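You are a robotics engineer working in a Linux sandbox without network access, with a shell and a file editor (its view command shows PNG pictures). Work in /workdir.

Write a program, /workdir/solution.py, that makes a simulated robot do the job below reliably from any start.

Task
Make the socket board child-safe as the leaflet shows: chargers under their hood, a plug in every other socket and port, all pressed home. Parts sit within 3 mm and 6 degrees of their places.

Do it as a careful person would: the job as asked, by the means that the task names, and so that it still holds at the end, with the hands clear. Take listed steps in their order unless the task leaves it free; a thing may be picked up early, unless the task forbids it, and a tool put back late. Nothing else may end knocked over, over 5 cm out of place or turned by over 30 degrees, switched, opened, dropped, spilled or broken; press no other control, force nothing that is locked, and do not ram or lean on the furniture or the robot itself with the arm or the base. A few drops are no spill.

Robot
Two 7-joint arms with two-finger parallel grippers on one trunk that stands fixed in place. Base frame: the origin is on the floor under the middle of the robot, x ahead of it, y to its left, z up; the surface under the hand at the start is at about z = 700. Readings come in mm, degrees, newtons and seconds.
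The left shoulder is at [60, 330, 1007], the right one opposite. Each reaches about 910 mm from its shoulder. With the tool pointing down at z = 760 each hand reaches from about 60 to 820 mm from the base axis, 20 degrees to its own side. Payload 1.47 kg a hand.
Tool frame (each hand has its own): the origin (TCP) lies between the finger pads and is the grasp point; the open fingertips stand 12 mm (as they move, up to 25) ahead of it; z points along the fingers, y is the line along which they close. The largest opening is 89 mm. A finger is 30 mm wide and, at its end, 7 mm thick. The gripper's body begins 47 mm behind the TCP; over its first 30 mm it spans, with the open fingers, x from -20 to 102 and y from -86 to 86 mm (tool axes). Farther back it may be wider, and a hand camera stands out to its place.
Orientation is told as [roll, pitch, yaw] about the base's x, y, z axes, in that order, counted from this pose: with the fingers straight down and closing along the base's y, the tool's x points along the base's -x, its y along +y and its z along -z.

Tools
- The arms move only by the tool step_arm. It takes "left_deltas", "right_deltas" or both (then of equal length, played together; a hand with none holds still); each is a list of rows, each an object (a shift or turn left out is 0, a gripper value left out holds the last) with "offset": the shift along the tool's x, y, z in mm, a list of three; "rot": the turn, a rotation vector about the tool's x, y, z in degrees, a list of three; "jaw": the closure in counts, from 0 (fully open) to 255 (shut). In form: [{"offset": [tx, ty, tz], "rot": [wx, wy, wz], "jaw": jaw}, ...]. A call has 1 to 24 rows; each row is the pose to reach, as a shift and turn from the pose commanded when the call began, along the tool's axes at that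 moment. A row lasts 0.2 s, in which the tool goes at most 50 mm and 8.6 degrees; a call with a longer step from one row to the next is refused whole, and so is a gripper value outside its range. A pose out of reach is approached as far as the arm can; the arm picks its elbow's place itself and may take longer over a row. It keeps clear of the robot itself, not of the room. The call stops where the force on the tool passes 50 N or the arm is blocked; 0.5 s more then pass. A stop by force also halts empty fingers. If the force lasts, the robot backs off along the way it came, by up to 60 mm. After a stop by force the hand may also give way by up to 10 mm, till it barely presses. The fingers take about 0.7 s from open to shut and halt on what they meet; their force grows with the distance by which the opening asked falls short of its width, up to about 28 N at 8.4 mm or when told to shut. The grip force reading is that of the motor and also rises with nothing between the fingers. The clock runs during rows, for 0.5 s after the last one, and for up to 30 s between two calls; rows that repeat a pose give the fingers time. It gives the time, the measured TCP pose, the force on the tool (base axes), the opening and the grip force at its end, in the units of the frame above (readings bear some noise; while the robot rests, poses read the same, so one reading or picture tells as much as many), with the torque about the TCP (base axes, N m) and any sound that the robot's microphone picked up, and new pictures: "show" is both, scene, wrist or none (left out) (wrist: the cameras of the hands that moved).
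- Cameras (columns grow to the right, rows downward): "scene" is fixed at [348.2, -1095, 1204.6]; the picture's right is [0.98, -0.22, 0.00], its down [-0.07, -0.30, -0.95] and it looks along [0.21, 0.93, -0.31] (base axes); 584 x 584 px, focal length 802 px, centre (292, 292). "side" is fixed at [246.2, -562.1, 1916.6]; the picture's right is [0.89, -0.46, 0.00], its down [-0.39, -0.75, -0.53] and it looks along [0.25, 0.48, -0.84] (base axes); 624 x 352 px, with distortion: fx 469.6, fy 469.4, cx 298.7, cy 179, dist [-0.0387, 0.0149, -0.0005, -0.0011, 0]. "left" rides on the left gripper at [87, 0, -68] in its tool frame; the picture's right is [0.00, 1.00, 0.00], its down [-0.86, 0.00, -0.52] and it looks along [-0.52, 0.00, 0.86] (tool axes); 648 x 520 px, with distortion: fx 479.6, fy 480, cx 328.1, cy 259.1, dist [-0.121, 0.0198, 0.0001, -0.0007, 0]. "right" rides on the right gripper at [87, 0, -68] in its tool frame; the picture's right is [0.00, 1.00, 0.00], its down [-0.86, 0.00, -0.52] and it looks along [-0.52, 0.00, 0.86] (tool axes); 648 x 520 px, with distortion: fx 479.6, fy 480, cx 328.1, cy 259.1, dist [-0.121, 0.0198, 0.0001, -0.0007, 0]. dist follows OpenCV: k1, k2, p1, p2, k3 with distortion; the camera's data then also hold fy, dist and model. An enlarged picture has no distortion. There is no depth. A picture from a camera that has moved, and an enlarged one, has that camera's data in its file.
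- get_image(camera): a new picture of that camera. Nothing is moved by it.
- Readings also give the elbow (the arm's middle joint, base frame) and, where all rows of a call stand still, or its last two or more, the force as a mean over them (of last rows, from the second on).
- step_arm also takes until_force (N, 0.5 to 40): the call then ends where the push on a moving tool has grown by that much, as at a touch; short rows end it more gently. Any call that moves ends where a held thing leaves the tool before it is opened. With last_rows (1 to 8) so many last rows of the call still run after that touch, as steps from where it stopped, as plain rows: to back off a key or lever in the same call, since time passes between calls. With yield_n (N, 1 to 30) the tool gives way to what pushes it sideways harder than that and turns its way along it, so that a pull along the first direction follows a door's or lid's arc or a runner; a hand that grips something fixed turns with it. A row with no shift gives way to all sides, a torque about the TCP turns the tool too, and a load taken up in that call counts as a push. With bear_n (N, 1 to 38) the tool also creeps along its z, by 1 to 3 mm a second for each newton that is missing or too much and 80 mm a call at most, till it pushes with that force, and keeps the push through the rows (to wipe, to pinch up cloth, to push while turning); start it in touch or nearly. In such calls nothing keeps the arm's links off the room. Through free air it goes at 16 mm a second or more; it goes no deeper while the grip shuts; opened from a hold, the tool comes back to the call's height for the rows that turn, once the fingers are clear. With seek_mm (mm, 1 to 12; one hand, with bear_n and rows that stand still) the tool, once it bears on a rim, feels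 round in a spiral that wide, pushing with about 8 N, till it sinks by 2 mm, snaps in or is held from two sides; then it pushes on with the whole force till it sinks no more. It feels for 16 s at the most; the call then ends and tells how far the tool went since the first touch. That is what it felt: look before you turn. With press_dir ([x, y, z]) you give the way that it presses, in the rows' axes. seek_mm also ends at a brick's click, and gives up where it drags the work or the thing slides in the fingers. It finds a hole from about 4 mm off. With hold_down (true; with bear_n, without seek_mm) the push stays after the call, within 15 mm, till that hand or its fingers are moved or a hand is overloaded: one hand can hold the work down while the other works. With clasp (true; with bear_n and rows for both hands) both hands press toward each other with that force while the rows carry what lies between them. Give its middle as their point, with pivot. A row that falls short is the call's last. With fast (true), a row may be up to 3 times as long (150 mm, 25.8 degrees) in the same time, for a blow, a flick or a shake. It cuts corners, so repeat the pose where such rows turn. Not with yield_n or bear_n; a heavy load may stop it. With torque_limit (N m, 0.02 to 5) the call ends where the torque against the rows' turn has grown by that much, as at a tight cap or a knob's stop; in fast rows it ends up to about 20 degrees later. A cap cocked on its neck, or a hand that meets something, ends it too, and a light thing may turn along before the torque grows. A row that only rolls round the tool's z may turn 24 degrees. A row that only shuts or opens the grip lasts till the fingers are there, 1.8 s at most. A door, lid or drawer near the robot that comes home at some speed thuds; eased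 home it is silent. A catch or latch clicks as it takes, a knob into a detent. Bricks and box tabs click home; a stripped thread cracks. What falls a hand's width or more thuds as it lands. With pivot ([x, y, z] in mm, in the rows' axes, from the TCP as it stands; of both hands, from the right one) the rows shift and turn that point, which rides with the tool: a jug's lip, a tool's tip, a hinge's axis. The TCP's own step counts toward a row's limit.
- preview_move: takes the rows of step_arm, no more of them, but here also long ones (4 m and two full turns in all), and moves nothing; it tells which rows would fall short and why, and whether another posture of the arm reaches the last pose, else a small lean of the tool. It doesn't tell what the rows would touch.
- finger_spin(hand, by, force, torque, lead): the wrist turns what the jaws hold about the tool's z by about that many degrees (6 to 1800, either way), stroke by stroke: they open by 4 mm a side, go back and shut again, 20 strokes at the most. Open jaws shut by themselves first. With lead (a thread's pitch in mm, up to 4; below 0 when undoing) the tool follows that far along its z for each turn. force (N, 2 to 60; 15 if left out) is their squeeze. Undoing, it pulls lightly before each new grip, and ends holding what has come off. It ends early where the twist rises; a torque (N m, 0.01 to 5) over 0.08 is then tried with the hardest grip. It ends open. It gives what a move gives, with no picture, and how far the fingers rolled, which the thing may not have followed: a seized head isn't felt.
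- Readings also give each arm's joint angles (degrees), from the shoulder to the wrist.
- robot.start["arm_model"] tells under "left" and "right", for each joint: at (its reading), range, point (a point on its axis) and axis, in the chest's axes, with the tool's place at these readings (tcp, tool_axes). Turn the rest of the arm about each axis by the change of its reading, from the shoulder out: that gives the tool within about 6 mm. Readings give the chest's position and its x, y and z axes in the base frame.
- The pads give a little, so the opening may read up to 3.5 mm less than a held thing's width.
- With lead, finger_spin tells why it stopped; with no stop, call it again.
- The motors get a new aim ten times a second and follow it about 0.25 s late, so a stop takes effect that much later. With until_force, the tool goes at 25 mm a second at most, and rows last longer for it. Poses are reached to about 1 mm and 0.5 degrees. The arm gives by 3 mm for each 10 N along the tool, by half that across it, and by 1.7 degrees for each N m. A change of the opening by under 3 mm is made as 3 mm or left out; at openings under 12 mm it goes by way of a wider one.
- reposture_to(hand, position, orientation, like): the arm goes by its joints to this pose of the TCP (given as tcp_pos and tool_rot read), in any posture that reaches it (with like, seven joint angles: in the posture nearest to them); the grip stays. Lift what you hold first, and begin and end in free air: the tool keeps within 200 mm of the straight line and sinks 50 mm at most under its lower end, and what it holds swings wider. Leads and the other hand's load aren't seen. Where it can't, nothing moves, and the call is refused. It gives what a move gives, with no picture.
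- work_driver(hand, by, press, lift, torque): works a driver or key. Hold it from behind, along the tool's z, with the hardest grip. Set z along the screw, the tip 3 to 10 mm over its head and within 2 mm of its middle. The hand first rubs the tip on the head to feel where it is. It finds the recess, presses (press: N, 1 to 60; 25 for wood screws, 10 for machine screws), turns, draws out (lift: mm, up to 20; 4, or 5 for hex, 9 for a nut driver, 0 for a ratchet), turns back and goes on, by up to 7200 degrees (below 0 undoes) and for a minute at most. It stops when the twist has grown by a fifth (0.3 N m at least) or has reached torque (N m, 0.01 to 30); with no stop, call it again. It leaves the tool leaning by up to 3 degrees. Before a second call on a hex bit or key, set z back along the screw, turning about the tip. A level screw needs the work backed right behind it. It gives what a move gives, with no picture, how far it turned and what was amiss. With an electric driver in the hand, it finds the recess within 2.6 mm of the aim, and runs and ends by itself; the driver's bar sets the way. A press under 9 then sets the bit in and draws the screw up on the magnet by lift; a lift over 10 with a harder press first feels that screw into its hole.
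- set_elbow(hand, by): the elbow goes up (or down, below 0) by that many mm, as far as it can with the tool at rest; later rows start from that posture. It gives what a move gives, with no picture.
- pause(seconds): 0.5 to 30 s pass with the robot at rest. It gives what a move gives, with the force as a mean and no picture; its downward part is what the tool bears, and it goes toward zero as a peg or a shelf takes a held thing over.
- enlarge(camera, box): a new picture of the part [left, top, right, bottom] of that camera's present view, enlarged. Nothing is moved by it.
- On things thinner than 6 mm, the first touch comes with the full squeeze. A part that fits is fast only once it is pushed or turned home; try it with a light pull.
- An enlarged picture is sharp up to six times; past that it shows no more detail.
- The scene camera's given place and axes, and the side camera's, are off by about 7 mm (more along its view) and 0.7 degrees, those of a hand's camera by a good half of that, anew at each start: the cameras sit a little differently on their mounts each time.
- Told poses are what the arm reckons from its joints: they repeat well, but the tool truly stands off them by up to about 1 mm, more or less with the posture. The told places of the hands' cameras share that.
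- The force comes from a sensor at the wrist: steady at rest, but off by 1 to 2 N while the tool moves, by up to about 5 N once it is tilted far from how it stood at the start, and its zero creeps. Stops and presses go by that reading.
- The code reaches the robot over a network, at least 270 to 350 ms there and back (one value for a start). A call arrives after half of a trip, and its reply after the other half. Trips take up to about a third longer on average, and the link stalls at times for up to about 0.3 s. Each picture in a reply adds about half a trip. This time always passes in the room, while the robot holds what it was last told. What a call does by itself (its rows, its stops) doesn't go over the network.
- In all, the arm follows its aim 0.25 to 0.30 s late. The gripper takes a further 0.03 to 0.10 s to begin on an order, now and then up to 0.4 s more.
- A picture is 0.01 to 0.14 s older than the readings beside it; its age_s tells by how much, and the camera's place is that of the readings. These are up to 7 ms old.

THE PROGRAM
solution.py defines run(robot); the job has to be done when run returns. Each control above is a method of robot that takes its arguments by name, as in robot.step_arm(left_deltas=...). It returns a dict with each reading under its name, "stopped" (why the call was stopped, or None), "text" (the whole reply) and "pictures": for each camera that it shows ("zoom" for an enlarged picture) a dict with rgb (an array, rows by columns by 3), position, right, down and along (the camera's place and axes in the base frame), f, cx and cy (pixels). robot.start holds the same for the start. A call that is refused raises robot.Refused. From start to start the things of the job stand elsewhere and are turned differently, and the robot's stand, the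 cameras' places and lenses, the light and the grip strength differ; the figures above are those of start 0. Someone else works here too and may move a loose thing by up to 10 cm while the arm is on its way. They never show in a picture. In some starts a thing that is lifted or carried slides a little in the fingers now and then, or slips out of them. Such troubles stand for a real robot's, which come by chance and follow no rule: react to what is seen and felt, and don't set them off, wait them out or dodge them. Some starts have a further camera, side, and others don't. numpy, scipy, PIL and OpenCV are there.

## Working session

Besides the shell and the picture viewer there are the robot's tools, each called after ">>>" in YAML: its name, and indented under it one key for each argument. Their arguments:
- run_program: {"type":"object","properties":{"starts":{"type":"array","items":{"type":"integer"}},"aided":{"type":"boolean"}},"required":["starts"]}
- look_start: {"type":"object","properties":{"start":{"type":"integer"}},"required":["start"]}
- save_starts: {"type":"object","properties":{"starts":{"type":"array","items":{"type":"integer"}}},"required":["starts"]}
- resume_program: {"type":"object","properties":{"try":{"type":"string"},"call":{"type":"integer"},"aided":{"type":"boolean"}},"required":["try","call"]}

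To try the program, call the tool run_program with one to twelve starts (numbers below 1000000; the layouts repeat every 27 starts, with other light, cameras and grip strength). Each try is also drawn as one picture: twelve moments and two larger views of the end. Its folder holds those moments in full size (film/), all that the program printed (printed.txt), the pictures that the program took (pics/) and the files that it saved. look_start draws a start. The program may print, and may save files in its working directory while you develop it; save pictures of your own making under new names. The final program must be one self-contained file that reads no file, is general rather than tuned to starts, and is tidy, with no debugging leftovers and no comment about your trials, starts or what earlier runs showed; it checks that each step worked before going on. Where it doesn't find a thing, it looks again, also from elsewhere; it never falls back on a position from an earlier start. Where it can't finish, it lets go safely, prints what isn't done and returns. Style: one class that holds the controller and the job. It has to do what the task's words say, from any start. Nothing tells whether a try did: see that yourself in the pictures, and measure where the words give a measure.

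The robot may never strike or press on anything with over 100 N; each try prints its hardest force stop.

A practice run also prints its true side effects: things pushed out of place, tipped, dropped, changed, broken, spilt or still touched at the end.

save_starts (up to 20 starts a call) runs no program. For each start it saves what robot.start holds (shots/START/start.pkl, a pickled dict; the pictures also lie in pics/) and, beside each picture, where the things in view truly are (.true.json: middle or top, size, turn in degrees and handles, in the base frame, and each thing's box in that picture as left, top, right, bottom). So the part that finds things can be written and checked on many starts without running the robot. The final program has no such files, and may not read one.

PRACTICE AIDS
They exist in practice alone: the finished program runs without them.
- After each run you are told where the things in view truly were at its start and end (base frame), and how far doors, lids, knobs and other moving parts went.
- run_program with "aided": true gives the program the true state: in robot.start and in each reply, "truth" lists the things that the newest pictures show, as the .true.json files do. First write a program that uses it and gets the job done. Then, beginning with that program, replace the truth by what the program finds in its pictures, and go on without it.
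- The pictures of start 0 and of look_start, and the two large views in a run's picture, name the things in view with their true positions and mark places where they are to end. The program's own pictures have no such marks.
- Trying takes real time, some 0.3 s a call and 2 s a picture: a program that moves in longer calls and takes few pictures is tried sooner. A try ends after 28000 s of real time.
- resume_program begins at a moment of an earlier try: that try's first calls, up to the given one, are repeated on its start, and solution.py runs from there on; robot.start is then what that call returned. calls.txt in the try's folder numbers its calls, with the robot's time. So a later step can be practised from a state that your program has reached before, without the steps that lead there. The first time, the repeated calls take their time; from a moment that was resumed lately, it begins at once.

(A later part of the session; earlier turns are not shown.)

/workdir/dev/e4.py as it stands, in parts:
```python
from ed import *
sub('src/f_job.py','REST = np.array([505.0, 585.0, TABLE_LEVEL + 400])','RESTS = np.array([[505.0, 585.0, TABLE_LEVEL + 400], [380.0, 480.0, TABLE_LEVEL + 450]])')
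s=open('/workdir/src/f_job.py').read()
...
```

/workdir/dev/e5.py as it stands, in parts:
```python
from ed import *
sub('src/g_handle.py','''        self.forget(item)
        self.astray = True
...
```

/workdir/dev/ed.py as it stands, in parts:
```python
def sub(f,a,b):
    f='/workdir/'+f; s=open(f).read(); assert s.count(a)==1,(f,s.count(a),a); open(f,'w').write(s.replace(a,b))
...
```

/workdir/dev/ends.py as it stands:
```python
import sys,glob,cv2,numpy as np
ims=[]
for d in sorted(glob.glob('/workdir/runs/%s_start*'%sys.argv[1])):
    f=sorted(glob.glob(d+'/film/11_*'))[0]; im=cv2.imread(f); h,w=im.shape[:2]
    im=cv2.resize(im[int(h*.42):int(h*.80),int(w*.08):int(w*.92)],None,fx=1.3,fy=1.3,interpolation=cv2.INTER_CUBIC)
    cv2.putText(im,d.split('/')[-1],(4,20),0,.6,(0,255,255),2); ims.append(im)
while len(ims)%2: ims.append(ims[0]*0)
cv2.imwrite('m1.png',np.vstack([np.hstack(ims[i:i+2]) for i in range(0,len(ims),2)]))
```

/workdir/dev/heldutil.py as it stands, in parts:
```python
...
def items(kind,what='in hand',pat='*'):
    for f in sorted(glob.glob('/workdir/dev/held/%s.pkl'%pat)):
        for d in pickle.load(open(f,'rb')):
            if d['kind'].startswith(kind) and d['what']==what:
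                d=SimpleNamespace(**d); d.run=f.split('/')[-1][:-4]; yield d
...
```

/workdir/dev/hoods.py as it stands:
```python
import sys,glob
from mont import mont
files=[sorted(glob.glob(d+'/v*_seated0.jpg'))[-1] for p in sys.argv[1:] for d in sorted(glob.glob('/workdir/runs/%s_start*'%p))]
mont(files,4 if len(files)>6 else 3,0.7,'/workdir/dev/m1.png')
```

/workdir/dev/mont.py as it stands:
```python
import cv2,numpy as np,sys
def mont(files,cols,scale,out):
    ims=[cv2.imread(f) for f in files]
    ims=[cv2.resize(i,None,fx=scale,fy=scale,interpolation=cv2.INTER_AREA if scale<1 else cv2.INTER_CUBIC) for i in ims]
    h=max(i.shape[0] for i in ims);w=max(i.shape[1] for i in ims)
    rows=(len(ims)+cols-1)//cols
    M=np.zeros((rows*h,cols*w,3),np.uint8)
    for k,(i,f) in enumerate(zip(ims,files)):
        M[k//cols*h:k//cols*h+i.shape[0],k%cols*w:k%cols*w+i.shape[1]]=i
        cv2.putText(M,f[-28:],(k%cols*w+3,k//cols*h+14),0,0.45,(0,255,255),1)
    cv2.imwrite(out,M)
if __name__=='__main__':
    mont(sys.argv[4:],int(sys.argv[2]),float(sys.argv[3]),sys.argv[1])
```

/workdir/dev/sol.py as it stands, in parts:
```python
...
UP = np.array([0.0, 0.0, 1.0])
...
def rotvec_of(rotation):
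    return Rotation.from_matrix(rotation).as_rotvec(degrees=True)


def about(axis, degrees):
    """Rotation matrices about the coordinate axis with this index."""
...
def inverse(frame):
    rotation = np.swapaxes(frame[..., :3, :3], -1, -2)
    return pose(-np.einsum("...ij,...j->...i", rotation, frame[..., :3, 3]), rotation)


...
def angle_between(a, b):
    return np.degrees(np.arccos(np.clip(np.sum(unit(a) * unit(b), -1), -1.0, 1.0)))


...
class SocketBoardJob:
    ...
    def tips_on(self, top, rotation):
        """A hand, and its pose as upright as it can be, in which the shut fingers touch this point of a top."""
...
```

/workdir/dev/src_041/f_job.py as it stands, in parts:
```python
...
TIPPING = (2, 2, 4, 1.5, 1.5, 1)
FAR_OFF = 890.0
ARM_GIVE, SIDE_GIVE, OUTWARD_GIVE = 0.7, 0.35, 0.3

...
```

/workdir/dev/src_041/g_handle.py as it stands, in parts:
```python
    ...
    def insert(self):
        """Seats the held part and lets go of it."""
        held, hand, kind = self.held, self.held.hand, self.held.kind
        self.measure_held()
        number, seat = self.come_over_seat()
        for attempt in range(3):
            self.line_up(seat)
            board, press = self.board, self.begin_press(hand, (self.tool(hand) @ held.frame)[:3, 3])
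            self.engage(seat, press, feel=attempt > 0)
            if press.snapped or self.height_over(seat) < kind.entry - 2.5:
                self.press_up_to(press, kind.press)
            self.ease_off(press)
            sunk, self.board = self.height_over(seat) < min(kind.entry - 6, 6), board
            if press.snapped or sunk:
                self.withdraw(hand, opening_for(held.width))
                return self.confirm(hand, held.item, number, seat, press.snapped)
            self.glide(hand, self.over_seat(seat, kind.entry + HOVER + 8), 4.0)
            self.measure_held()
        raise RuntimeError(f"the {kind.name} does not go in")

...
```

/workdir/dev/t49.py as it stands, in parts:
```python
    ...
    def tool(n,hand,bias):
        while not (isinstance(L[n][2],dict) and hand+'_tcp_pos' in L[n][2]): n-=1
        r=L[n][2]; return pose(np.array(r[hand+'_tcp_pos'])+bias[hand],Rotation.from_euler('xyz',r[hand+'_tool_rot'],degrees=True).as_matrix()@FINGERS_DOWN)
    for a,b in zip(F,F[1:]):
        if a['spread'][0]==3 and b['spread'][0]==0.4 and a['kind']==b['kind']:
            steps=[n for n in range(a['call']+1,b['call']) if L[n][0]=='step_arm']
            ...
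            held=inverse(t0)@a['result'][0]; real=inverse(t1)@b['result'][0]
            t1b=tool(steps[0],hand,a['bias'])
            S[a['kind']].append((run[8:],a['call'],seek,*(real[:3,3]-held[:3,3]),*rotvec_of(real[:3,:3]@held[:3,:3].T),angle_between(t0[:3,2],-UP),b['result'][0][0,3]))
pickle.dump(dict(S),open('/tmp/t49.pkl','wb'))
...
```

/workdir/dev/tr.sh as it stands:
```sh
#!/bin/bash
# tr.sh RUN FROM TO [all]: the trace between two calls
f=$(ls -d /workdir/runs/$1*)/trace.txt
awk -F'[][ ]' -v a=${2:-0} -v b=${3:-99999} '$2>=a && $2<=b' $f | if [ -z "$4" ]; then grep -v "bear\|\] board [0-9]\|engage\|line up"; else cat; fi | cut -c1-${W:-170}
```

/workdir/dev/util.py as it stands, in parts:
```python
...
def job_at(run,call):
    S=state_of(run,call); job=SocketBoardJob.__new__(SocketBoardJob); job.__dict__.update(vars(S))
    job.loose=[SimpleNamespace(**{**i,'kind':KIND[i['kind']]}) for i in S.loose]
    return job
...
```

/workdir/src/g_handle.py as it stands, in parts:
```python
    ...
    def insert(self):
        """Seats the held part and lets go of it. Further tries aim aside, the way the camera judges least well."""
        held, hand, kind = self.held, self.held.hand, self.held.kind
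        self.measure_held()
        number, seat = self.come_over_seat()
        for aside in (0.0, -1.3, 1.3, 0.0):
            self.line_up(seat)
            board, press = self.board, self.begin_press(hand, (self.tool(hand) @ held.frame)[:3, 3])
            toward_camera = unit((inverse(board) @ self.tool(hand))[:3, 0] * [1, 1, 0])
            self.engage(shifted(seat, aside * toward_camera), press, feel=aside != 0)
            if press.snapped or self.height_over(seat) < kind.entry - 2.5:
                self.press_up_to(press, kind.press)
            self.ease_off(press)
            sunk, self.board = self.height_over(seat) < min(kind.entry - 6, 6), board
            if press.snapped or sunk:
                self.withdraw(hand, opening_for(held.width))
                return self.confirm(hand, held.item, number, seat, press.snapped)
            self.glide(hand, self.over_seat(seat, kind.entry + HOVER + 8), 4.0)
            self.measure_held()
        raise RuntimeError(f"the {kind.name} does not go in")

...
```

```bash
cd /workdir/dev; W=200 ./tr.sh 044_start129 0 140 all | grep -v "\] board [0-9]" | head -90; cat > t50.py <<'EOF'
from util import *
job=job_at('/workdir/runs/043_start129',156)
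job.active='left'
for p in [(688,-44,780),(760,0,780),(820,40,780),(380,-100,775),(560,250,775)]:
    try:
        h,t=job.tips_on(np.array(p,float),about(2,-157)); print(p,h,angle_between(t[:3,2],-UP),t[:3,2])
    except RuntimeError as e: print(p,e)
EOF
python t50.py
```

```text
[0 874] === deliver port plug [ 635. -420.  744.]
[6 882] inspect port plug [635.1, -419.5, 742.8] tilt 4 yaw 89 share 0.60
[6 882] plan right w 18.0 skew 0 seat 1 cost 1.8 pitch 0 end [392.8, -70.3, 754.8] tilt 1 tooltilt 1
[9 891] before the grasp port plug [634.7, -420.1, 741.9] tilt 4 yaw 90 share 0.80
[13 898] in hand port plug [636.0, -422.3, 783.0] tilt 4 yaw 89 share 0.98 moved [0.7, -0.7, -1.5] [-0.3, -0.7, 0.5]
[17 903] in hand port plug [391.7, -71.4, 793.0] tilt 2 yaw -157 share 0.91 moved [-1.6, -0.1, 1.1] [0.0, 1.4, 0.1]
[20 906] in hand port plug [393.0, -71.3, 773.2] tilt 3 yaw -157 share 1.00 moved [-1.6, -0.0, 1.1] [-0.1, 2.6, 0.2]
[20 906] line up 2.0 2.8
[23 909] in hand port plug [393.3, -71.6, 774.6] tilt 1 yaw -157 share 1.00 moved [-0.6, 0.0, 0.7] [0.1, -0.2, -0.0]
[23 909] line up 0.9 0.2
[24 913] STOP stopped in row 8 (right hand): the force on the tool changed by as much as was asked; the commanded pose now lies on the row's line, as far along as the tool got [-0.2 -0.3  1.2]
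[25 915] bear 5.6 [-0.0, 0.1, -0.5] [-0.8, -0.3, 7.7] None
[26 915] engage [0.2, -0.3, -0.9] [-0.8, -0.3, 7.7]
[27 917] bear -4.7 [-0.1, 0.3, -0.0] [0.8, 0.2, 2.6] None
[28 926] STOP stopped in row 1 (right hand): it sank and bears again, or is held from two sides; the commanded pose is now the measured one [ 0.4 -1.1  6.9]
[30 927] tilt [0.0, -1.2, 0.0] [0.4, -1.5, 6.8]
[30 927] engage [-0.1, 0.3, -1.2] [0.4, -1.5, 6.8]
[31 929] bear -4.1 [0.7, -0.7, 0.4] [0.6, -0.3, 3.4] None
[33 931] in hand port plug [393.6, -70.6, 781.9] tilt 1 yaw -157 share 1.00 moved [0.2, 0.0, -0.3] [0.1, 0.0, -0.1]
[36 933] in hand port plug [394.0, -70.5, 774.2] tilt 1 yaw -157 share 1.00 moved [-0.1, 0.0, 0.1] [-0.0, 0.2, 0.1]
[36 933] line up 0.5 0.2
[38 939] bear 2.2 [0.1, -0.1, -0.0] [-1.0, 1.1, 5.4] None
[40 941] bear 3.2 [-0.6, -0.2, -0.2] [-0.2, 2.1, 6.9] None
[42 944] bear 2.2 [-0.3, 0.1, -0.3] [-1.2, 1.2, 7.1] None
[44 946] tilt [0.0, -1.6, 0.0] [-0.7, 0.7, 6.9]
[45 947] bear 2.2 [0.4, 0.2, 0.3] [-0.2, 1.8, 6.9] None
[47 949] tilt [-0.0, -0.9, -0.0] [-0.4, 0.9, 7.0]
[47 949] engage [1.4, -1.0, -5.9] [-0.4, 0.9, 7.0]
[48 951] bear -4.2 [-0.3, -0.0, -0.0] [0.6, -0.5, 6.3] None
[49 952] bear -3.7 [0.3, 0.2, -0.0] [2.3, 0.8, 1.9] None
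[50 957] STOP stopped in row 1 (right hand): it sank and bears again, or is held from two sides; the commanded pose is now the measured one [ 0.9 -0.6  6.7]
[50 957] HEARD snap
[50 957] engage [-0.1, -0.3, -6.3] [0.7, -1.0, 6.4]
[51 959] bear 5.6 [-0.0, -0.7, 0.4] [-3.6, 0.6, 8.2] None
[52 960] bear 5.6 [-0.0, -0.7, -0.3] [-4.2, -1.4, 19.6] None
[53 962] bear -12.0 [-0.3, -0.7, 0.2] [2.3, -0.2, 5.3] None
[54 964] bear -2.9 [-0.1, 0.0, 0.2] [1.0, 0.2, 0.3] None
[58 967] seated port plug [392.5, -70.5, 759.9] tilt 0 yaw -157 share 1.00 [0.71, -0.01, -0.84]
[58 967] === deliver port plug [ 681. -420.  743.]
[64 977] inspect port plug [680.6, -419.9, 741.4] tilt 7 yaw 90 share 0.78
[64 977] plan right w 18.0 skew 0 seat 3 cost 2.2 pitch 0 end [337.9, -93.6, 754.2] tilt 1 tooltilt 1
[67 984] before the grasp port plug [680.9, -419.7, 741.2] tilt 6 yaw 90 share 0.79
[71 992] in hand port plug [681.9, -420.7, 783.2] tilt 1 yaw 90 share 1.00 moved [-1.2, -0.4, -2.0] [-0.2, 5.0, 0.1]
[75 998] in hand port plug [339.0, -93.6, 794.4] tilt 0 yaw -157 share 1.00 moved [-1.1, -0.2, 1.3] [-0.0, -0.5, 0.1]
[78 1001] in hand port plug [338.5, -93.8, 773.0] tilt 2 yaw -157 share 0.98 moved [-0.9, -0.0, 0.8] [-0.1, 1.1, 0.1]
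[78 1001] line up 1.4 1.2
[80 1007] bear 3.3 [0.3, -0.7, 0.5] [-1.6, 0.6, 5.1] None
[82 1009] tilt [0.0, -1.2, -0.0] [0.6, 0.7, 4.5]
[83 1010] bear 3.9 [-0.2, -0.5, -0.0] [-2.1, 1.5, 5.7] None
[85 1012] tilt [-0.2, -1.3, -0.0] [-2.0, 1.4, 5.1]
[86 1014] bear 3.4 [-0.1, -0.0, -0.2] [-1.7, -1.0, 11.4] None
[87 1014] engage [-1.7, 0.7, -1.6] [-1.7, -1.0, 11.4]
[88 1016] bear -7.3 [-0.1, 0.1, -0.1] [-0.1, 0.0, 4.6] None
[89 1018] bear -2.5 [-0.1, -0.0, -0.1] [1.1, -1.1, 4.3] None
[90 1020] bear -2.3 [0.6, 0.2, 0.1] [0.9, -1.6, 4.2] None
[91 1022] bear -2.2 [0.1, 0.1, 0.1] [0.0, -0.1, 0.4] None
[92 1025] STOP stopped in row 1 (right hand): it sank and bears again, or is held from two sides; the commanded pose is now the measured one [ 0.  -1.   4.2]
[93 1025] engage [-1.7, 0.1, -1.1] [-0.4, -1.1, 4.3]
[94 1028] bear -2.3 [0.2, -0.7, -0.1] [-1.4, -1.7, 4.7] None
[95 1030] bear -2.6 [-0.2, -0.7, -0.0] [-1.1, -1.1, 4.5] None
[96 1031] bear -2.5 [-0.0, 0.0, -0.1] [-0.3, -1.1, 4.0] None
[97 1033] bear -2.1 [-0.0, 0.0, -0.1] [0.2, -0.2, 0.0] None
[99 1035] in hand port plug [339.6, -93.2, 781.1] tilt 1 yaw -157 share 1.00 moved [0.0, -0.0, -0.0] [0.1, -0.1, -0.0]
[102 1037] in hand port plug [339.8, -94.4, 774.0] tilt 1 yaw -157 share 1.00 moved [-0.1, 0.0, 0.0] [-0.0, 0.0, -0.0]
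[102 1037] line up 1.3 0.4
[104 1042] bear 4.0 [-0.4, -0.5, -0.5] [-3.0, 0.6, 5.0] None
[106 1045] bear 3.5 [-0.5, 0.2, -0.1] [-1.4, 1.7, 4.7] None
[108 1047] tilt [-0.1, -1.3, -0.0] [-0.4, 1.7, 4.4]
[109 1048] bear 3.9 [-0.0, 0.2, 0.3] [-1.2, 2.1, 5.3] None
[111 1050] tilt [-0.2, -1.1, -0.0] [-0.7, 0.8, 4.5]
[112 1052] bear 3.8 [0.0, -0.0, 0.1] [-0.4, -0.1, 9.3] None
[113 1052] engage [1.4, -0.6, -6.7] [-0.4, -0.1, 9.3]
[114 1054] bear -5.8 [-0.0, 0.1, 0.1] [0.3, 0.5, 4.2] None
[115 1056] bear -2.2 [0.1, 0.0, -0.4] [-0.2, 0.1, 4.1] None
[116 1058] bear -2.2 [0.3, -0.2, -0.0] [0.3, -2.3, 4.0] None
[117 1062] STOP stopped in row 1 (right hand): it sank and bears again, or is held from two sides; the commanded pose is now the measured one [-1.4 -1.   4.8]
[117 1062] HEARD snap
[117 1062] engage [1.2, -1.3, -9.2] [-1.9, -1.1, 4.8]
[118 1064] bear 5.6 [-0.7, -0.7, 0.1] [-4.4, -0.5, 13.9] None
[119 1065] bear -9.2 [-0.7, -0.6, 0.0] [-0.6, -0.2, 4.0] None
[120 1067] bear -2.1 [-0.1, 0.0, -0.1] [0.9, -1.7, 3.7] None
[124 1070] seated port plug [337.0, -93.5, 759.3] tilt 0 yaw -157 share 1.00 [0.76, -0.35, -0.78]
[124 1070] === deliver charger [537. 306. 762.]
[126 1078] straighten right [ 34.  -2.   8. 146.  -0.  39.  18.]
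[132 1084] inspect charger [536.9, 305.2, 755.2] tilt 1 yaw 90 share 0.73
[132 1084] plan left w 28.0 skew 0 seat 0 cost 0.5 pitch 0 end [658.4, 41.8, 765.0] tilt 0 tooltilt 0
[135 1090] before the grasp charger [536.8, 305.0, 755.3] tilt 1 yaw 90 share 0.96
[139 1096] in hand charger [536.9, 305.9, 795.1] tilt 1 yaw 89 share 1.00 moved [-1.9, -0.0, -0.4] [-0.3, -0.5, 0.3]
(688, -44, 780) right 0.00011459665254114654 [ 0.  0. -1.]
(760, 0, 780) left 12.000000000539105 [ 0.19 -0.09 -0.98]
(820, 40, 780) left 24.00000000025735 [ 0.38 -0.14 -0.91]
(380, -100, 775) right 0.00011459665254114654 [ 0.  0. -1.]
(560, 250, 775) left 0.00011459665254114654 [ 0.  0. -1.]
```

```bash
cd /workdir/dev; cat > t51.py <<'EOF'
import glob,re,collections,numpy as np
np.set_printoptions(precision=2,suppress=True,linewidth=160)
S=collections.defaultdict(list)
for run in sorted(glob.glob('../runs/0[234]*_start*')):
    if run[8:11]<'027': continue
    try: L=open(run+'/trace.txt').read().splitlines()
    except: continue
    kind=None; moves=None
    for l in L:
        m=re.search(r'=== deliver (\S+)',l)
        if m: kind=m[1]; moves=None
        m=re.search(r'\] plan (\w+) w (\S+) skew (\S+) seat (\S+) cost \S+ pitch (\S+)',l)
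        if m: moves=[]; plan=(float(m[2]),float(m[3]),float(m[5]))
        m=re.search(r'in hand .* moved (\[.*?\]) (\[.*?\])',l)
        if m and moves is not None: moves.append(eval(m[1])+eval(m[2]))
        m=re.search(r'\[(\d+) \d+\] engage (\[.*?\]) (\[.*?\])',l)
        if m and moves:
            M=np.array(moves); S[kind].append((eval(m[2])[2],M[0,0],M[0,2],M[1:,0].sum(),M[1:,2].sum(),M[:,4].sum(),*plan)); moves=None
for k,v in S.items():
    A=np.array(v); ok=A[:,0]<-2.5
    print(k,len(A),'direct',ok.mean(),'mean first move',A[:,1:3].mean(0),'later',A[:,3:5].mean(0),'sd',A[:,1:5].std(0))
    for name,x in (('total',A[:,1]+A[:,3]),('later',A[:,3]),('first',A[:,1]),('pitch',A[:,5])):
        o=np.argsort(x); print('   ',name,[ '%.1f:%.2f'%(np.median(x[i]),ok[i].mean()) for i in np.array_split(o,6)])
    print('    width',{w:(int((A[:,6]==w).sum()),round(float(ok[A[:,6]==w].mean()),2)) for w in np.unique(A[:,6])})
EOF
python t51.py; grep -n "def follow" -A45 ../src/c_vision.py
```

```text
three-pin 300 direct 0.7166666666666667 mean first move [0.   0.11] later [-0.17  0.34] sd [1.07 0.71 0.45 0.9 ]
    total ['-1.6:0.56', '-1.0:0.62', '-0.4:0.74', '0.1:0.78', '0.6:0.80', '1.4:0.80']
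    later ['-0.7:0.76', '-0.3:0.68', '-0.2:0.66', '-0.1:0.78', '0.0:0.70', '0.3:0.72']
    first ['-1.4:0.50', '-0.8:0.64', '-0.2:0.72', '0.3:0.90', '0.9:0.78', '1.4:0.76']
    pitch ['-1.5:0.66', '-0.6:0.70', '-0.0:0.68', '0.3:0.66', '0.5:0.76', '1.2:0.84']
    width {np.float64(12.0): (220, 0.71), np.float64(24.0): (80, 0.72)}
two-pin 150 direct 0.76 mean first move [-0.34  0.69] later [ 0.21 -0.04] sd [1.07 0.69 0.56 0.74]
    total ['-1.6:0.56', '-0.9:0.64', '-0.4:0.76', '0.1:0.84', '0.7:0.84', '1.1:0.92']
    later ['-0.4:0.60', '-0.2:0.80', '0.0:0.76', '0.3:0.72', '0.5:0.84', '1.1:0.84']
    first ['-2.0:0.72', '-1.1:0.44', '-0.5:0.84', '0.1:0.84', '0.4:0.88', '1.2:0.84']
    pitch ['-1.4:0.80', '-0.8:0.76', '-0.5:0.64', '-0.3:0.84', '-0.0:0.80', '0.3:0.72']
    width {np.float64(12.0): (150, 0.76)}
port 205 direct 0.6 mean first move [-0.06 -0.02] later [-0.73  0.75] sd [1.41 1.06 0.97 1.12]
    total ['-2.8:0.29', '-1.8:0.56', '-1.1:0.62', '-0.5:0.71', '0.2:0.71', '0.9:0.74']
    later ['-2.0:0.63', '-1.3:0.47', '-1.0:0.74', '-0.4:0.59', '-0.1:0.68', '0.4:0.50']
    first ['-2.0:0.40', '-1.1:0.44', '-0.3:0.62', '0.3:0.76', '0.9:0.62', '1.8:0.76']
    pitch ['-3.5:0.71', '-1.5:0.62', '-0.8:0.65', '-0.0:0.47', '2.9:0.62', '4.8:0.53']
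    width {np.float64(13.0): (84, 0.52), np.float64(18.0): (121, 0.65)}
charger 153 direct 0.7124183006535948 mean first move [-0.7   0.55] later [-0.09  0.31] sd [1.57 1.52 1.06 1.8 ]
    total ['-2.5:0.58', '-1.8:0.58', '-1.3:0.77', '-0.6:0.72', '0.0:0.76', '1.1:0.88']
    later ['-1.3:0.81', '-0.7:0.65', '-0.2:0.54', '0.1:0.76', '0.4:0.80', '1.1:0.72']
    first ['-2.4:0.46', '-1.7:0.69', '-1.0:0.85', '-0.5:0.76', '0.1:0.80', '0.9:0.72']
    pitch ['-0.7:0.54', '-0.1:0.69', '0.3:0.69', '0.8:0.68', '1.3:0.88', '2.6:0.80']
    width {np.float64(28.0): (47, 0.7), np.float64(34.0): (106, 0.72)}
hood 52 direct 0.4230769230769231 mean first move [0.2  0.17] later [ 0.2  -0.39] sd [0.73 0.66 0.73 0.97]
    total ['-0.6:0.11', '-0.1:0.56', '0.1:0.44', '0.5:0.22', '1.1:0.62', '1.8:0.62']
    later ['-0.6:0.22', '-0.3:0.33', '0.0:0.44', '0.2:0.56', '0.5:0.38', '1.6:0.62']
    first ['-0.9:0.22', '-0.3:0.56', '0.0:0.33', '0.4:0.67', '0.7:0.12', '1.3:0.62']
    pitch ['-1.3:0.44', '-0.4:0.33', '-0.2:0.44', '0.1:0.44', '0.2:0.50', '0.5:0.38']
    width {np.float64(14.0): (19, 0.42), np.float64(44.0): (27, 0.37), np.float64(51.0): (6, 0.67)}
513:def follow(kind, frames, view, clear, spread, basis=None):
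514-    """The pose of a part near a known one or near some less likely ones, with the share of its edges that agrees."""
515-    patch = patch_of(view, kind, clear, middle_of(kind, frames[0]), kind.radius / 170, glare=True)
516-    narrow, middling, wide = (0.5, 0.4, 0.3), (1.5, 1.2, 0.9, 0.6, 0.4, 0.3), (4, 2.5, 1.5, 1.2, 0.9, 0.6, 0.4, 0.3)
517-    best, top = (frames[0], 0.0), -np.inf
518-    for number, start in enumerate(frames):
519-        for reaches in (middling, wide) if number else (narrow, middling, wide):
520-            frame, share = fit_part(kind, start, [patch], spread, basis, reaches)
521-            outlet, _ = agreement([m for m in match_outlet(kind, frame, [patch], 0.5) if m.tried > 12], frame)
522-            if outlet < 0.8:
523-                share = min(share, contrast_of(kind, frame, [patch]) + 0.4)
524-            if kind.outlet:
525-                share = (share + max(outlet, 0.35)) / 2
526-            shift = np.linalg.norm(middle_of(kind, frame) - middle_of(kind, frames[0]))
527-            score = (share - 2.5 * spill_of(kind, frame, patch) - 0.007 * apart(frame, frames[0])[1]
528-                     - 0.025 * min(shift, 4))
529-            if score > top + 0.02:
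530-                best, top = (frame, share), score
531-        if best[1] > 0.8:
532-            break
533-    return best
```

```bash
cd /workdir/dev; python - <<'EOF'
s=open('t49.py').read()
s=s.replace("    for a,b in zip(F,F[1:]):\n","""    first=None
    for a,b in zip(F,F[1:]):
        if a['spread'][0]!=3: first=None
        elif first is None: first=a
""")
s=s.replace("            t1b=tool(steps[0],hand,a['bias'])\n","            tf=tool(first['call'],hand,a['bias']); planned=inverse(tf)@first['frames'][0]; seen1=inverse(tf)@first['result'][0]\n")
s=s.replace("b['result'][0][0,3]))","b['result'][0][0,3],*(held[:3,3]-planned[:3,3]),*(seen1[:3,3]-planned[:3,3]),*rotvec_of(held[:3,:3]@planned[:3,:3].T)))")
s+='''
for k,v in S.items():
    A=np.array([x[2:] for x in v],float); e=A[:,1]; tot=A[:,9]; f=A[:,12]
    g=(abs(e)<4)&(abs(tot)<5)
    X=np.c_[np.ones(g.sum()),f[g],(tot-f)[g]]; c=np.linalg.lstsq(X,e[g],rcond=None)[0]
    print(k,g.sum(),len(g),'e sd',e[g].std(),'coef const,first,later',c,'res',(e[g]-X@c).std(),' planned-only err mean/sd',(e+tot)[g].mean(),(e+tot)[g].std())
'''
open('t49.py','w').write(s)
EOF
timeout 570 python t49.py | tail -5
```

```text
three-pin plug 228 228 e sd 1.0683639038731843 coef const,first,later [ 0.39 -0.01 -0.15] res 1.0599809123884123  planned-only err mean/sd 0.1283444077854821 1.7849935364823155
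two-pin plug 114 114 e sd 1.0860449145447377 coef const,first,later [ 0.54 -0.27 -0.31] res 1.022100386330215  planned-only err mean/sd 0.4111109809205387 1.3620307934821965
port plug 153 154 e sd 1.0702023093273292 coef const,first,later [ 0.72 -0.21 -0.24] res 1.0190338637641334  planned-only err mean/sd -0.02775375130455003 1.5609118892878568
charger 113 117 e sd 1.2055777038356859 coef const,first,later [ 1.48 -0.08 -0.01] res 1.1966963256490397  planned-only err mean/sd 0.6789062386882048 1.868570668244842
hood 38 40 e sd 1.3711615788360343 coef const,first,later [-0.08 -0.54  0.26] res 1.289146836420168  planned-only err mean/sd -0.12785454013625236 1.7810958067897107
```

```bash
cd /workdir/dev; cat > /tmp/e.py <<'EOF'
import sys; sys.path.insert(0,'/workdir/dev')
from ed import sub
sub('src/g_handle.py','''        """Seats the held part and lets go of it. Further tries aim aside, the way the camera judges least well."""
''','''        """Seats the held part and lets go of it. The aim varies along the line of sight, where it is least sure."""
''')
sub('src/g_handle.py','''        for aside in (0.0, -1.3, 1.3, 0.0):
''','''        for attempt, aside in enumerate(AIMS):
''')
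sub('src/g_handle.py','''feel=aside != 0)''','''feel=attempt > 0)''')
sub('src/f_job.py','''FAR_OFF = 890.0
''','''FAR_OFF, AIMS = 890.0, (-0.6, -1.9, 0.7, -0.6)
''')
EOF
python /tmp/e.py; python build.py log trace; df -h /workdir | tail -1
```

```text
2330 lines
/dev/vda        252G   23G   59G  28% /
```

>>> run_program:
  starts: [137,138,139,140,141,142]

```text
start 137: the program ran to its end; ended at 1137 s after 762 calls; force stops 0; side effects: none; picture: runs/045_start137/film.png
truly, at the start (base frame, mm): socket board middle [529.0, 189.0, 738.0], turned 5.0 degrees; wall charger middle [536.0, 455.0, 747.0], turned -90.0 degrees; wall charger middle [600.0, 455.0, 747.0], turned -90.0 degrees; wall charger middle [664.0, 455.0, 747.0], turned -90.0 degrees; three-pin safety plug middle [533.0, 358.0, 735.0], turned -90.0 degrees; three-pin safety plug middle [629.0, 357.0, 735.0], turned -114.0 degrees; three-pin safety plug middle [800.0, 266.0, 732.0], turned 121.0 degrees; three-pin safety plug middle [868.0, 331.0, 731.0], turned -175.0 degrees; three-pin safety plug middle [722.0, 360.0, 735.0], turned 88.0 degrees; three-pin safety plug middle [804.0, 459.0, 732.0], turned -35.0 degrees; two-pin safety plug middle [550.0, -195.0, 735.0], turned -90.0 degrees; two-pin safety plug middle [605.0, -195.0, 735.0], turned -90.0 degrees; two-pin safety plug middle [660.0, -195.0, 735.0], turned -90.0 degrees; port plug middle [541.0, -270.0, 738.0], turned -90.0 degrees; port plug middle [587.0, -270.0, 738.0], turned -90.0 degrees; port plug middle [633.0, -270.0, 738.0], turned -90.0 degrees
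truly, at the end (base frame, mm): socket board middle [515.0, 189.0, 738.0], turned 6.0 degrees; wall charger middle [429.0, 125.0, 775.0], turned 6.0 degrees; wall charger middle [390.0, 120.0, 774.0], turned -174.0 degrees; wall charger middle [351.0, 116.0, 774.0], turned -174.0 degrees; three-pin safety plug middle [631.0, 233.0, 756.0], turned 6.0 degrees; three-pin safety plug middle [575.0, 228.0, 756.0], turned 6.0 degrees; three-pin safety plug middle [464.0, 216.0, 755.0], turned 6.0 degrees; three-pin safety plug middle [353.0, 205.0, 754.0], turned 6.0 degrees; three-pin safety plug middle [520.0, 222.0, 755.0], turned 6.0 degrees; three-pin safety plug middle [408.0, 211.0, 755.0], turned 6.0 degrees; two-pin safety plug middle [565.0, 138.0, 756.0], turned -174.0 degrees; two-pin safety plug middle [523.0, 134.0, 756.0], turned -174.0 degrees; two-pin safety plug middle [481.0, 129.0, 755.0], turned -174.0 degrees; port plug middle [608.0, 142.0, 759.0], turned 6.0 degrees; port plug middle [638.0, 145.0, 759.0], turned 6.0 degrees; port plug middle [668.0, 149.0, 760.0], turned 5.0 degrees
All parts are seated.
time 1137.0 calls 763

start 138: the program ran to its end; ended at 1143 s after 684 calls; force stops 0; side effects: none; picture: runs/045_start138/film.png
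truly, at the start (base frame, mm): socket board middle [660.0, -2.0, 739.0], turned -170.0 degrees; wall charger middle [586.0, 405.0, 747.0], turned -90.0 degrees; wall charger middle [650.0, 405.0, 747.0], turned -90.0 degrees; wall charger middle [714.0, 405.0, 747.0], turned -90.0 degrees; three-pin safety plug middle [706.0, 222.0, 732.0], turned 142.0 degrees; three-pin safety plug middle [864.0, 255.0, 732.0], turned -60.0 degrees; three-pin safety plug middle [745.0, 497.0, 717.0], turned 153.0 degrees; three-pin safety plug middle [840.0, 420.0, 732.0], turned -72.0 degrees; three-pin safety plug middle [621.0, 505.0, 717.0], turned -56.0 degrees; three-pin safety plug middle [886.0, 181.0, 732.0], turned 82.0 degrees; two-pin safety plug middle [600.0, -245.0, 735.0], turned -90.0 degrees; two-pin safety plug middle [655.0, -245.0, 735.0], turned -90.0 degrees; two-pin safety plug middle [710.0, -245.0, 735.0], turned -90.0 degrees; port plug middle [591.0, -320.0, 738.0], turned -90.0 degrees; port plug middle [637.0, -320.0, 738.0], turned -90.0 degrees; port plug middle [683.0, -320.0, 738.0], turned -90.0 degrees
truly, at the end (base frame, mm): socket board middle [658.0, -2.0, 739.0], turned -170.0 degrees; wall charger middle [739.0, 69.0, 777.0], turned 10.0 degrees; wall charger middle [778.0, 75.0, 777.0], turned -170.0 degrees; wall charger middle [816.0, 82.0, 777.0], turned -170.0 degrees; three-pin safety plug middle [655.0, -35.0, 756.0], turned -170.0 degrees; three-pin safety plug middle [545.0, -54.0, 755.0], turned -170.0 degrees; three-pin safety plug middle [600.0, -44.0, 755.0], turned -170.0 degrees; three-pin safety plug middle [766.0, -16.0, 757.0], turned -170.0 degrees; three-pin safety plug middle [710.0, -26.0, 756.0], turned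 -170.0 degrees; three-pin safety plug middle [821.0, -7.0, 757.0], turned -170.0 degrees; two-pin safety plug middle [688.0, 60.0, 757.0], turned 10.0 degrees; two-pin safety plug middle [646.0, 53.0, 756.0], turned 10.0 degrees; two-pin safety plug middle [605.0, 46.0, 756.0], turned 10.0 degrees; port plug middle [562.0, 38.0, 758.0], turned -170.0 degrees; port plug middle [532.0, 33.0, 758.0], turned 10.0 degrees; port plug middle [473.0, 23.0, 758.0], turned 10.0 degrees
All parts are seated.
time 1143.0 calls 685

start 139: the program ran to its end; ended at 1161 s after 720 calls; force stops 0; side effects: none; picture: runs/045_start139/film.png
truly, at the start (base frame, mm): socket board middle [562.0, 36.0, 739.0], turned 156.0 degrees; wall charger middle [536.0, 355.0, 747.0], turned -90.0 degrees; wall charger middle [600.0, 355.0, 747.0], turned -90.0 degrees; wall charger middle [664.0, 355.0, 747.0], turned -90.0 degrees; three-pin safety plug middle [570.0, 257.0, 735.0], turned 152.0 degrees; three-pin safety plug middle [555.0, 481.0, 716.0], turned -68.0 degrees; three-pin safety plug middle [804.0, 384.0, 732.0], turned 80.0 degrees; three-pin safety plug middle [849.0, 96.0, 732.0], turned 89.0 degrees; three-pin safety plug middle [743.0, 307.0, 731.0], turned -28.0 degrees; three-pin safety plug middle [846.0, 290.0, 733.0], turned 105.0 degrees; two-pin safety plug middle [550.0, -295.0, 735.0], turned -90.0 degrees; two-pin safety plug middle [605.0, -295.0, 735.0], turned -90.0 degrees; two-pin safety plug middle [660.0, -295.0, 735.0], turned -90.0 degrees; port plug middle [541.0, -370.0, 738.0], turned -90.0 degrees; port plug middle [587.0, -370.0, 738.0], turned -90.0 degrees; port plug middle [633.0, -370.0, 738.0], turned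 -90.0 degrees
truly, at the end (base frame, mm): socket board middle [558.0, 36.0, 739.0], turned 156.0 degrees; wall charger middle [736.0, 18.0, 778.0], turned -24.0 degrees; wall charger middle [700.0, 34.0, 777.0], turned -23.0 degrees; wall charger middle [665.0, 50.0, 777.0], turned -24.0 degrees; three-pin safety plug middle [692.0, -58.0, 757.0], turned 156.0 degrees; three-pin safety plug middle [640.0, -35.0, 756.0], turned 156.0 degrees; three-pin safety plug middle [538.0, 10.0, 756.0], turned 156.0 degrees; three-pin safety plug middle [435.0, 55.0, 755.0], turned 156.0 degrees; three-pin safety plug middle [589.0, -13.0, 756.0], turned 156.0 degrees; three-pin safety plug middle [487.0, 32.0, 755.0], turned 156.0 degrees; two-pin safety plug middle [617.0, 71.0, 757.0], turned -24.0 degrees; two-pin safety plug middle [579.0, 88.0, 756.0], turned -24.0 degrees; two-pin safety plug middle [540.0, 105.0, 756.0], turned -24.0 degrees; port plug middle [500.0, 122.0, 758.0], turned -23.0 degrees; port plug middle [473.0, 135.0, 758.0], turned 156.0 degrees; port plug middle [445.0, 147.0, 758.0], turned 156.0 degrees
Setback: the hood is not seen where it was.
All parts are seated.
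time 1160.4 calls 721

start 140: the program ran to its end; ended at 1046 s after 655 calls; force stops 0; side effects: none; picture: runs/045_start140/film.png
truly, at the start (base frame, mm): socket board middle [530.0, -5.0, 738.0], turned 156.0 degrees; wall charger middle [536.0, 355.0, 747.0], turned -90.0 degrees; wall charger middle [600.0, 355.0, 747.0], turned -90.0 degrees; wall charger middle [664.0, 355.0, 747.0], turned -90.0 degrees; three-pin safety plug middle [832.0, 116.0, 732.0], turned -132.0 degrees; three-pin safety plug middle [680.0, 421.0, 732.0], turned 13.0 degrees; three-pin safety plug middle [654.0, 202.0, 731.0], turned -78.0 degrees; three-pin safety plug middle [704.0, 258.0, 735.0], turned -90.0 degrees; three-pin safety plug middle [779.0, 358.0, 732.0], turned 100.0 degrees; three-pin safety plug middle [847.0, 322.0, 732.0], turned -142.0 degrees; two-pin safety plug middle [550.0, -295.0, 735.0], turned -90.0 degrees; two-pin safety plug middle [605.0, -295.0, 735.0], turned -90.0 degrees; two-pin safety plug middle [660.0, -295.0, 735.0], turned -90.0 degrees; port plug middle [541.0, -370.0, 738.0], turned -90.0 degrees; port plug middle [587.0, -370.0, 738.0], turned -90.0 degrees; port plug middle [633.0, -370.0, 738.0], turned -90.0 degrees
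truly, at the end (base frame, mm): socket board middle [531.0, -7.0, 738.0], turned 156.0 degrees; wall charger middle [709.0, -25.0, 778.0], turned -24.0 degrees; wall charger middle [673.0, -9.0, 777.0], turned 156.0 degrees; wall charger middle [637.0, 7.0, 777.0], turned -24.0 degrees; three-pin safety plug middle [459.0, -10.0, 755.0], turned 156.0 degrees; three-pin safety plug middle [613.0, -78.0, 756.0], turned 156.0 degrees; three-pin safety plug middle [510.0, -33.0, 755.0], turned 156.0 degrees; three-pin safety plug middle [664.0, -101.0, 757.0], turned 156.0 degrees; three-pin safety plug middle [562.0, -55.0, 756.0], turned 156.0 degrees; three-pin safety plug middle [408.0, 13.0, 755.0], turned 156.0 degrees; two-pin safety plug middle [590.0, 28.0, 757.0], turned 156.0 degrees; two-pin safety plug middle [552.0, 45.0, 756.0], turned 156.0 degrees; two-pin safety plug middle [513.0, 62.0, 756.0], turned 156.0 degrees; port plug middle [473.0, 80.0, 758.0], turned -24.0 degrees; port plug middle [446.0, 92.0, 758.0], turned 156.0 degrees; port plug middle [418.0, 105.0, 757.0], turned 156.0 degrees
All parts are seated.
time 1045.7 calls 656

start 141: the program ran to its end; ended at 1219 s after 712 calls; force stops 0; side effects: none; picture: runs/045_start141/film.png
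truly, at the start (base frame, mm): socket board middle [578.0, -37.0, 740.0], turned -86.0 degrees; wall charger middle [536.0, 355.0, 747.0], turned -90.0 degrees; wall charger middle [600.0, 355.0, 747.0], turned -90.0 degrees; wall charger middle [664.0, 355.0, 747.0], turned -90.0 degrees; three-pin safety plug middle [771.0, 338.0, 732.0], turned -88.0 degrees; three-pin safety plug middle [846.0, 311.0, 732.0], turned 164.0 degrees; three-pin safety plug middle [573.0, 488.0, 717.0], turned 97.0 degrees; three-pin safety plug middle [765.0, 174.0, 732.0], turned -128.0 degrees; three-pin safety plug middle [839.0, 174.0, 732.0], turned -123.0 degrees; three-pin safety plug middle [695.0, 447.0, 717.0], turned 72.0 degrees; two-pin safety plug middle [550.0, -295.0, 735.0], turned -90.0 degrees; two-pin safety plug middle [605.0, -295.0, 735.0], turned -90.0 degrees; two-pin safety plug middle [660.0, -295.0, 735.0], turned -90.0 degrees; port plug middle [541.0, -370.0, 738.0], turned -90.0 degrees; port plug middle [587.0, -370.0, 738.0], turned -90.0 degrees; port plug middle [633.0, -370.0, 738.0], turned -90.0 degrees
truly, at the end (base frame, mm): socket board middle [574.0, -35.0, 740.0], turned -86.0 degrees; wall charger middle [513.0, 53.0, 777.0], turned -86.0 degrees; wall charger middle [508.0, 131.0, 777.0], turned -86.0 degrees; wall charger middle [510.0, 92.0, 777.0], turned 94.0 degrees; three-pin safety plug middle [600.0, 71.0, 757.0], turned -86.0 degrees; three-pin safety plug middle [611.0, -97.0, 757.0], turned -86.0 degrees; three-pin safety plug middle [614.0, -153.0, 757.0], turned -86.0 degrees; three-pin safety plug middle [603.0, 15.0, 757.0], turned -86.0 degrees; three-pin safety plug middle [596.0, 127.0, 757.0], turned -86.0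 degrees; three-pin safety plug middle [607.0, -41.0, 757.0], turned -86.0 degrees; two-pin safety plug middle [522.0, -83.0, 758.0], turned -86.0 degrees; two-pin safety plug middle [519.0, -41.0, 758.0], turned 94.0 degrees; two-pin safety plug middle [516.0, 1.0, 758.0], turned -86.0 degrees; port plug middle [530.0, -216.0, 760.0], turned -86.0 degrees; port plug middle [526.0, -157.0, 760.0], turned -86.0 degrees; port plug middle [528.0, -186.0, 760.0], turned -86.0 degrees
All parts are seated.
time 1219.2 calls 713

start 142: the program ran to its end; ended at 1181 s after 715 calls; force stops 0; side effects: none; picture: runs/045_start142/film.png
truly, at the start (base frame, mm): socket board middle [518.0, 66.0, 738.0], turned 156.0 degrees; wall charger middle [536.0, 455.0, 747.0], turned -90.0 degrees; wall charger middle [600.0, 455.0, 747.0], turned -90.0 degrees; wall charger middle [664.0, 455.0, 747.0], turned -90.0 degrees; three-pin safety plug middle [728.0, 435.0, 732.0], turned 34.0 degrees; three-pin safety plug middle [743.0, 513.0, 732.0], turned 5.0 degrees; three-pin safety plug middle [813.0, 228.0, 732.0], turned -140.0 degrees; three-pin safety plug middle [523.0, 310.0, 732.0], turned 30.0 degrees; three-pin safety plug middle [852.0, 399.0, 733.0], turned 90.0 degrees; three-pin safety plug middle [912.0, 388.0, 732.0], turned 68.0 degrees; two-pin safety plug middle [550.0, -195.0, 735.0], turned -90.0 degrees; two-pin safety plug middle [605.0, -195.0, 735.0], turned -90.0 degrees; two-pin safety plug middle [660.0, -195.0, 735.0], turned -90.0 degrees; port plug middle [541.0, -270.0, 738.0], turned -90.0 degrees; port plug middle [587.0, -270.0, 738.0], turned -90.0 degrees; port plug middle [633.0, -270.0, 738.0], turned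 -90.0 degrees
truly, at the end (base frame, mm): socket board middle [514.0, 66.0, 738.0], turned 156.0 degrees; wall charger middle [692.0, 50.0, 778.0], turned 157.0 degrees; wall charger middle [656.0, 65.0, 777.0], turned -23.0 degrees; wall charger middle [620.0, 81.0, 777.0], turned -23.0 degrees; three-pin safety plug middle [596.0, -5.0, 756.0], turned 156.0 degrees; three-pin safety plug middle [545.0, 17.0, 756.0], turned 156.0 degrees; three-pin safety plug middle [494.0, 40.0, 755.0], turned 156.0 degrees; three-pin safety plug middle [648.0, -27.0, 757.0], turned 156.0 degrees; three-pin safety plug middle [442.0, 62.0, 755.0], turned 156.0 degrees; three-pin safety plug middle [391.0, 84.0, 754.0], turned 156.0 degrees; two-pin safety plug middle [573.0, 101.0, 757.0], turned -23.0 degrees; two-pin safety plug middle [534.0, 118.0, 756.0], turned -23.0 degrees; two-pin safety plug middle [496.0, 135.0, 756.0], turned -24.0 degrees; port plug middle [455.0, 152.0, 758.0], turned -23.0 degrees; port plug middle [428.0, 164.0, 757.0], turned 157.0 degrees; port plug middle [400.0, 176.0, 757.0], turned 156.0 degrees
All parts are seated.
time 1180.6 calls 716
```

```bash
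cd /workdir/dev; sed -i "s/if run\[8:11\]<'027'/if run[8:11]<__import__('sys').argv[1]/" t51.py; python t51.py 045 | grep -v "^   "; python sm.py 045 | cut -c1-200 | head -60; python hoods.py 045 2>&1 | tail; python ends.py 045
```

```text
three-pin 36 direct 0.6944444444444444 mean first move [0.52 0.38] later [-0.13  0.16] sd [0.82 0.51 0.31 0.35]
two-pin 18 direct 0.8333333333333334 mean first move [0.08 0.74] later [ 0.17 -0.02] sd [1.03 0.85 0.55 0.84]
port 24 direct 0.8333333333333334 mean first move [ 0.43 -0.19] later [-0.88  0.98] sd [1.19 1.14 0.8  0.89]
charger 18 direct 0.7222222222222222 mean first move [-0.11  0.73] later [-0.21  0.26] sd [1.38 0.88 0.77 1.42]
hood 6 direct 0.16666666666666666 mean first move [0.35 0.23] later [ 0.13 -0.4 ] sd [0.54 0.56 0.39 0.51]
# 045_start137
L63431 
52 three i.76/t2 L:w12,p0>5 snap S0.9/.00 
84 three i.77/t2 L:w12,p0>4 seek snap S0.7/.00 
115 three i.68/t4 L:w12,p0>3 snap S1.0/.00 
146 three i.86/t2 L:w12,p15>2 seek snap S0.4/.00 
181 three i.92/t1 L:w12,p15>1 T-2 snap S1.0/.00 
218 three i.88/t60 L:w36,p90>N i.86/t60 L:w12,p15>0 T-2 T-1 T-1 seek T-1 T-1 T-1 seek T-1 T-2 T-1 seek T-1 snap S0.6/.00 
343 two-p i.95/t1 R:w12,p8>2 snap S1.1/.00 
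377 two-p i.90/t1 R:w12,p0>1 snap S0.6/.99 
408 two-p i.95/t1 R:w12,p0>0 snap S0.6/.99 
439 port i.85/t4 R:w18,p15>0 h.92(1,-2|4)@452 snap S-0.8/.00 
470 port i.87/t5 R:w18,p15>1 snap S-0.9/.00 
502 port i.84/t5 R:w18,p23>2 h.87(2,-2|4)@515 seek snap S-0.9/.00 
538 port i.86/t3 R:w18,p38>3 h.00(1,-0|3)@551 seek snap S-1.6/.00 
576 charg i.80/t1 L:w28,p0>2 T-1 snap S0.3/.92 
614 charg i.87/t1 L:w34,p0>1 T-3 T-1 snap S-0.7/.99 
653 charg i.84/t1 L:w34,p0>0 T-2 T-1 snap S-0.7/.98 
692 hood i.90/t90 L:w56,p90>N i.92/t90 L:w14,p23>0 seek T-1 T-2 snap S0.7/.00
# 045_start138
L63431 
53 three i.87/t1 L:w12,p15>2 snap S0.9/.92 
90 three i.90/t1 L:w12,p8>3 snap S0.9/.00 
123 three i.87/t1 L:w12,p8>4 snap S0.9/.00 
156 three i.93/t1 L:w24,p30>1 snap S0.9/.00 
192 three i.81/t1 L:w24,p30>5 snap S0.9/.00 
223 three i.98/t1 L:w36,p38>N i.99/t1 R:w12,p38>0 snap S0.8/.00 
284 two-p i.87/t1 R:w12,p15>0 h.98(0,3|-2)@297 snap S1.5/.00 
316 two-p i.93/t1 R:w12,p8>1 snap S1.1/.00 
347 two-p i.87/t1 R:w12,p0>2 snap S0.7/.00 
379 port i.80/t4 R:w13,p0>0 snap S-0.2/.73 
410 port i.74/t2 R:w18,p0>1 snap S-1.1/.00 
440 port i.87/t5 R:w13,p0>3 h.67(1,1|-3)@453 seek snap S-0.8/.00 
475 port i.83/t2 R:w18,p0>2 seek snap S-0.5/.00 
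509 charg i.84/t0 L:w34,p8>2 seek snap S-0.8/.98 
544 charg i.82/t1 L:w34,p15>1 snap S0.3/.97 
580 charg i.86/t2 L:w34,p30>0 seek snap S-1.9/.99 
614 hood i.94/t90 R:w44,p53>N i.91/t1 R:w14,p30>0 seek snap S2.2/.85 S-1.0/.99
# 045_start139
L63431 
50 three i.90/t131 L:w36,p97>N i.00/t60 L:w24,p8>1 snap S0.5/.99 
109 three i.77/t2 L:w12,p15>0 snap S1.1/.00 
145 three i.88/t60 L:w12,p30>N i.98/t1 L:w12,p0>2 snap S0.6/.00 
201 three i.84/t0 L:w24,p15>3 seek snap S1.0/.00 
232 three i.94/t11 L:w24,p38>4 snap S1.3/.00 
265 three i.99/t1 L:w24,p30>5 snap S1.3/.00 
298 two-p i.86/t1 R:w12,p0>0 snap S0.9/.00 
335 two-p i.82/t0 R:w12,p0>1 h.00(-3,2|-0)@348 snap S0.8/.00 
368 two-p i.86/t0 R:w12,p0>2 snap S0.8/.00 
399 port i.72/t3 R:w13,p0>0 seek snap S-0.9/.00 
430 port i.82/t2 R:w18,p0>1 h.00(-1,3|-0)@449 seek snap S-0.7/.00 
466 port i.75/t2 R:w18,p0>2 snap S-0.6/.00 
501 port i.81/t6 R:w18,p0>3 h.00(-0,-1|6)@517 bl seek snap S-0.8/.00 
540 charg i.76/t1 L:w34,p15>0 snap S-0.1/.93 
576 charg i.75/t1 L:w34,p8>1 h.94(-0,5|-0)@596 snap S-1.7/.95 
612 charg i.81/t0 L:w34,p0>2 seek snap S-0.8/.99 
647 hood i.92/t90 R:w44,p38>0 b0.21 !!@658 the hood is not seen where it was!! L00001 
677 hood i.92/t90 R:w44,p23>0 snap S0.4/.72
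# 045_start140
L63431 
```

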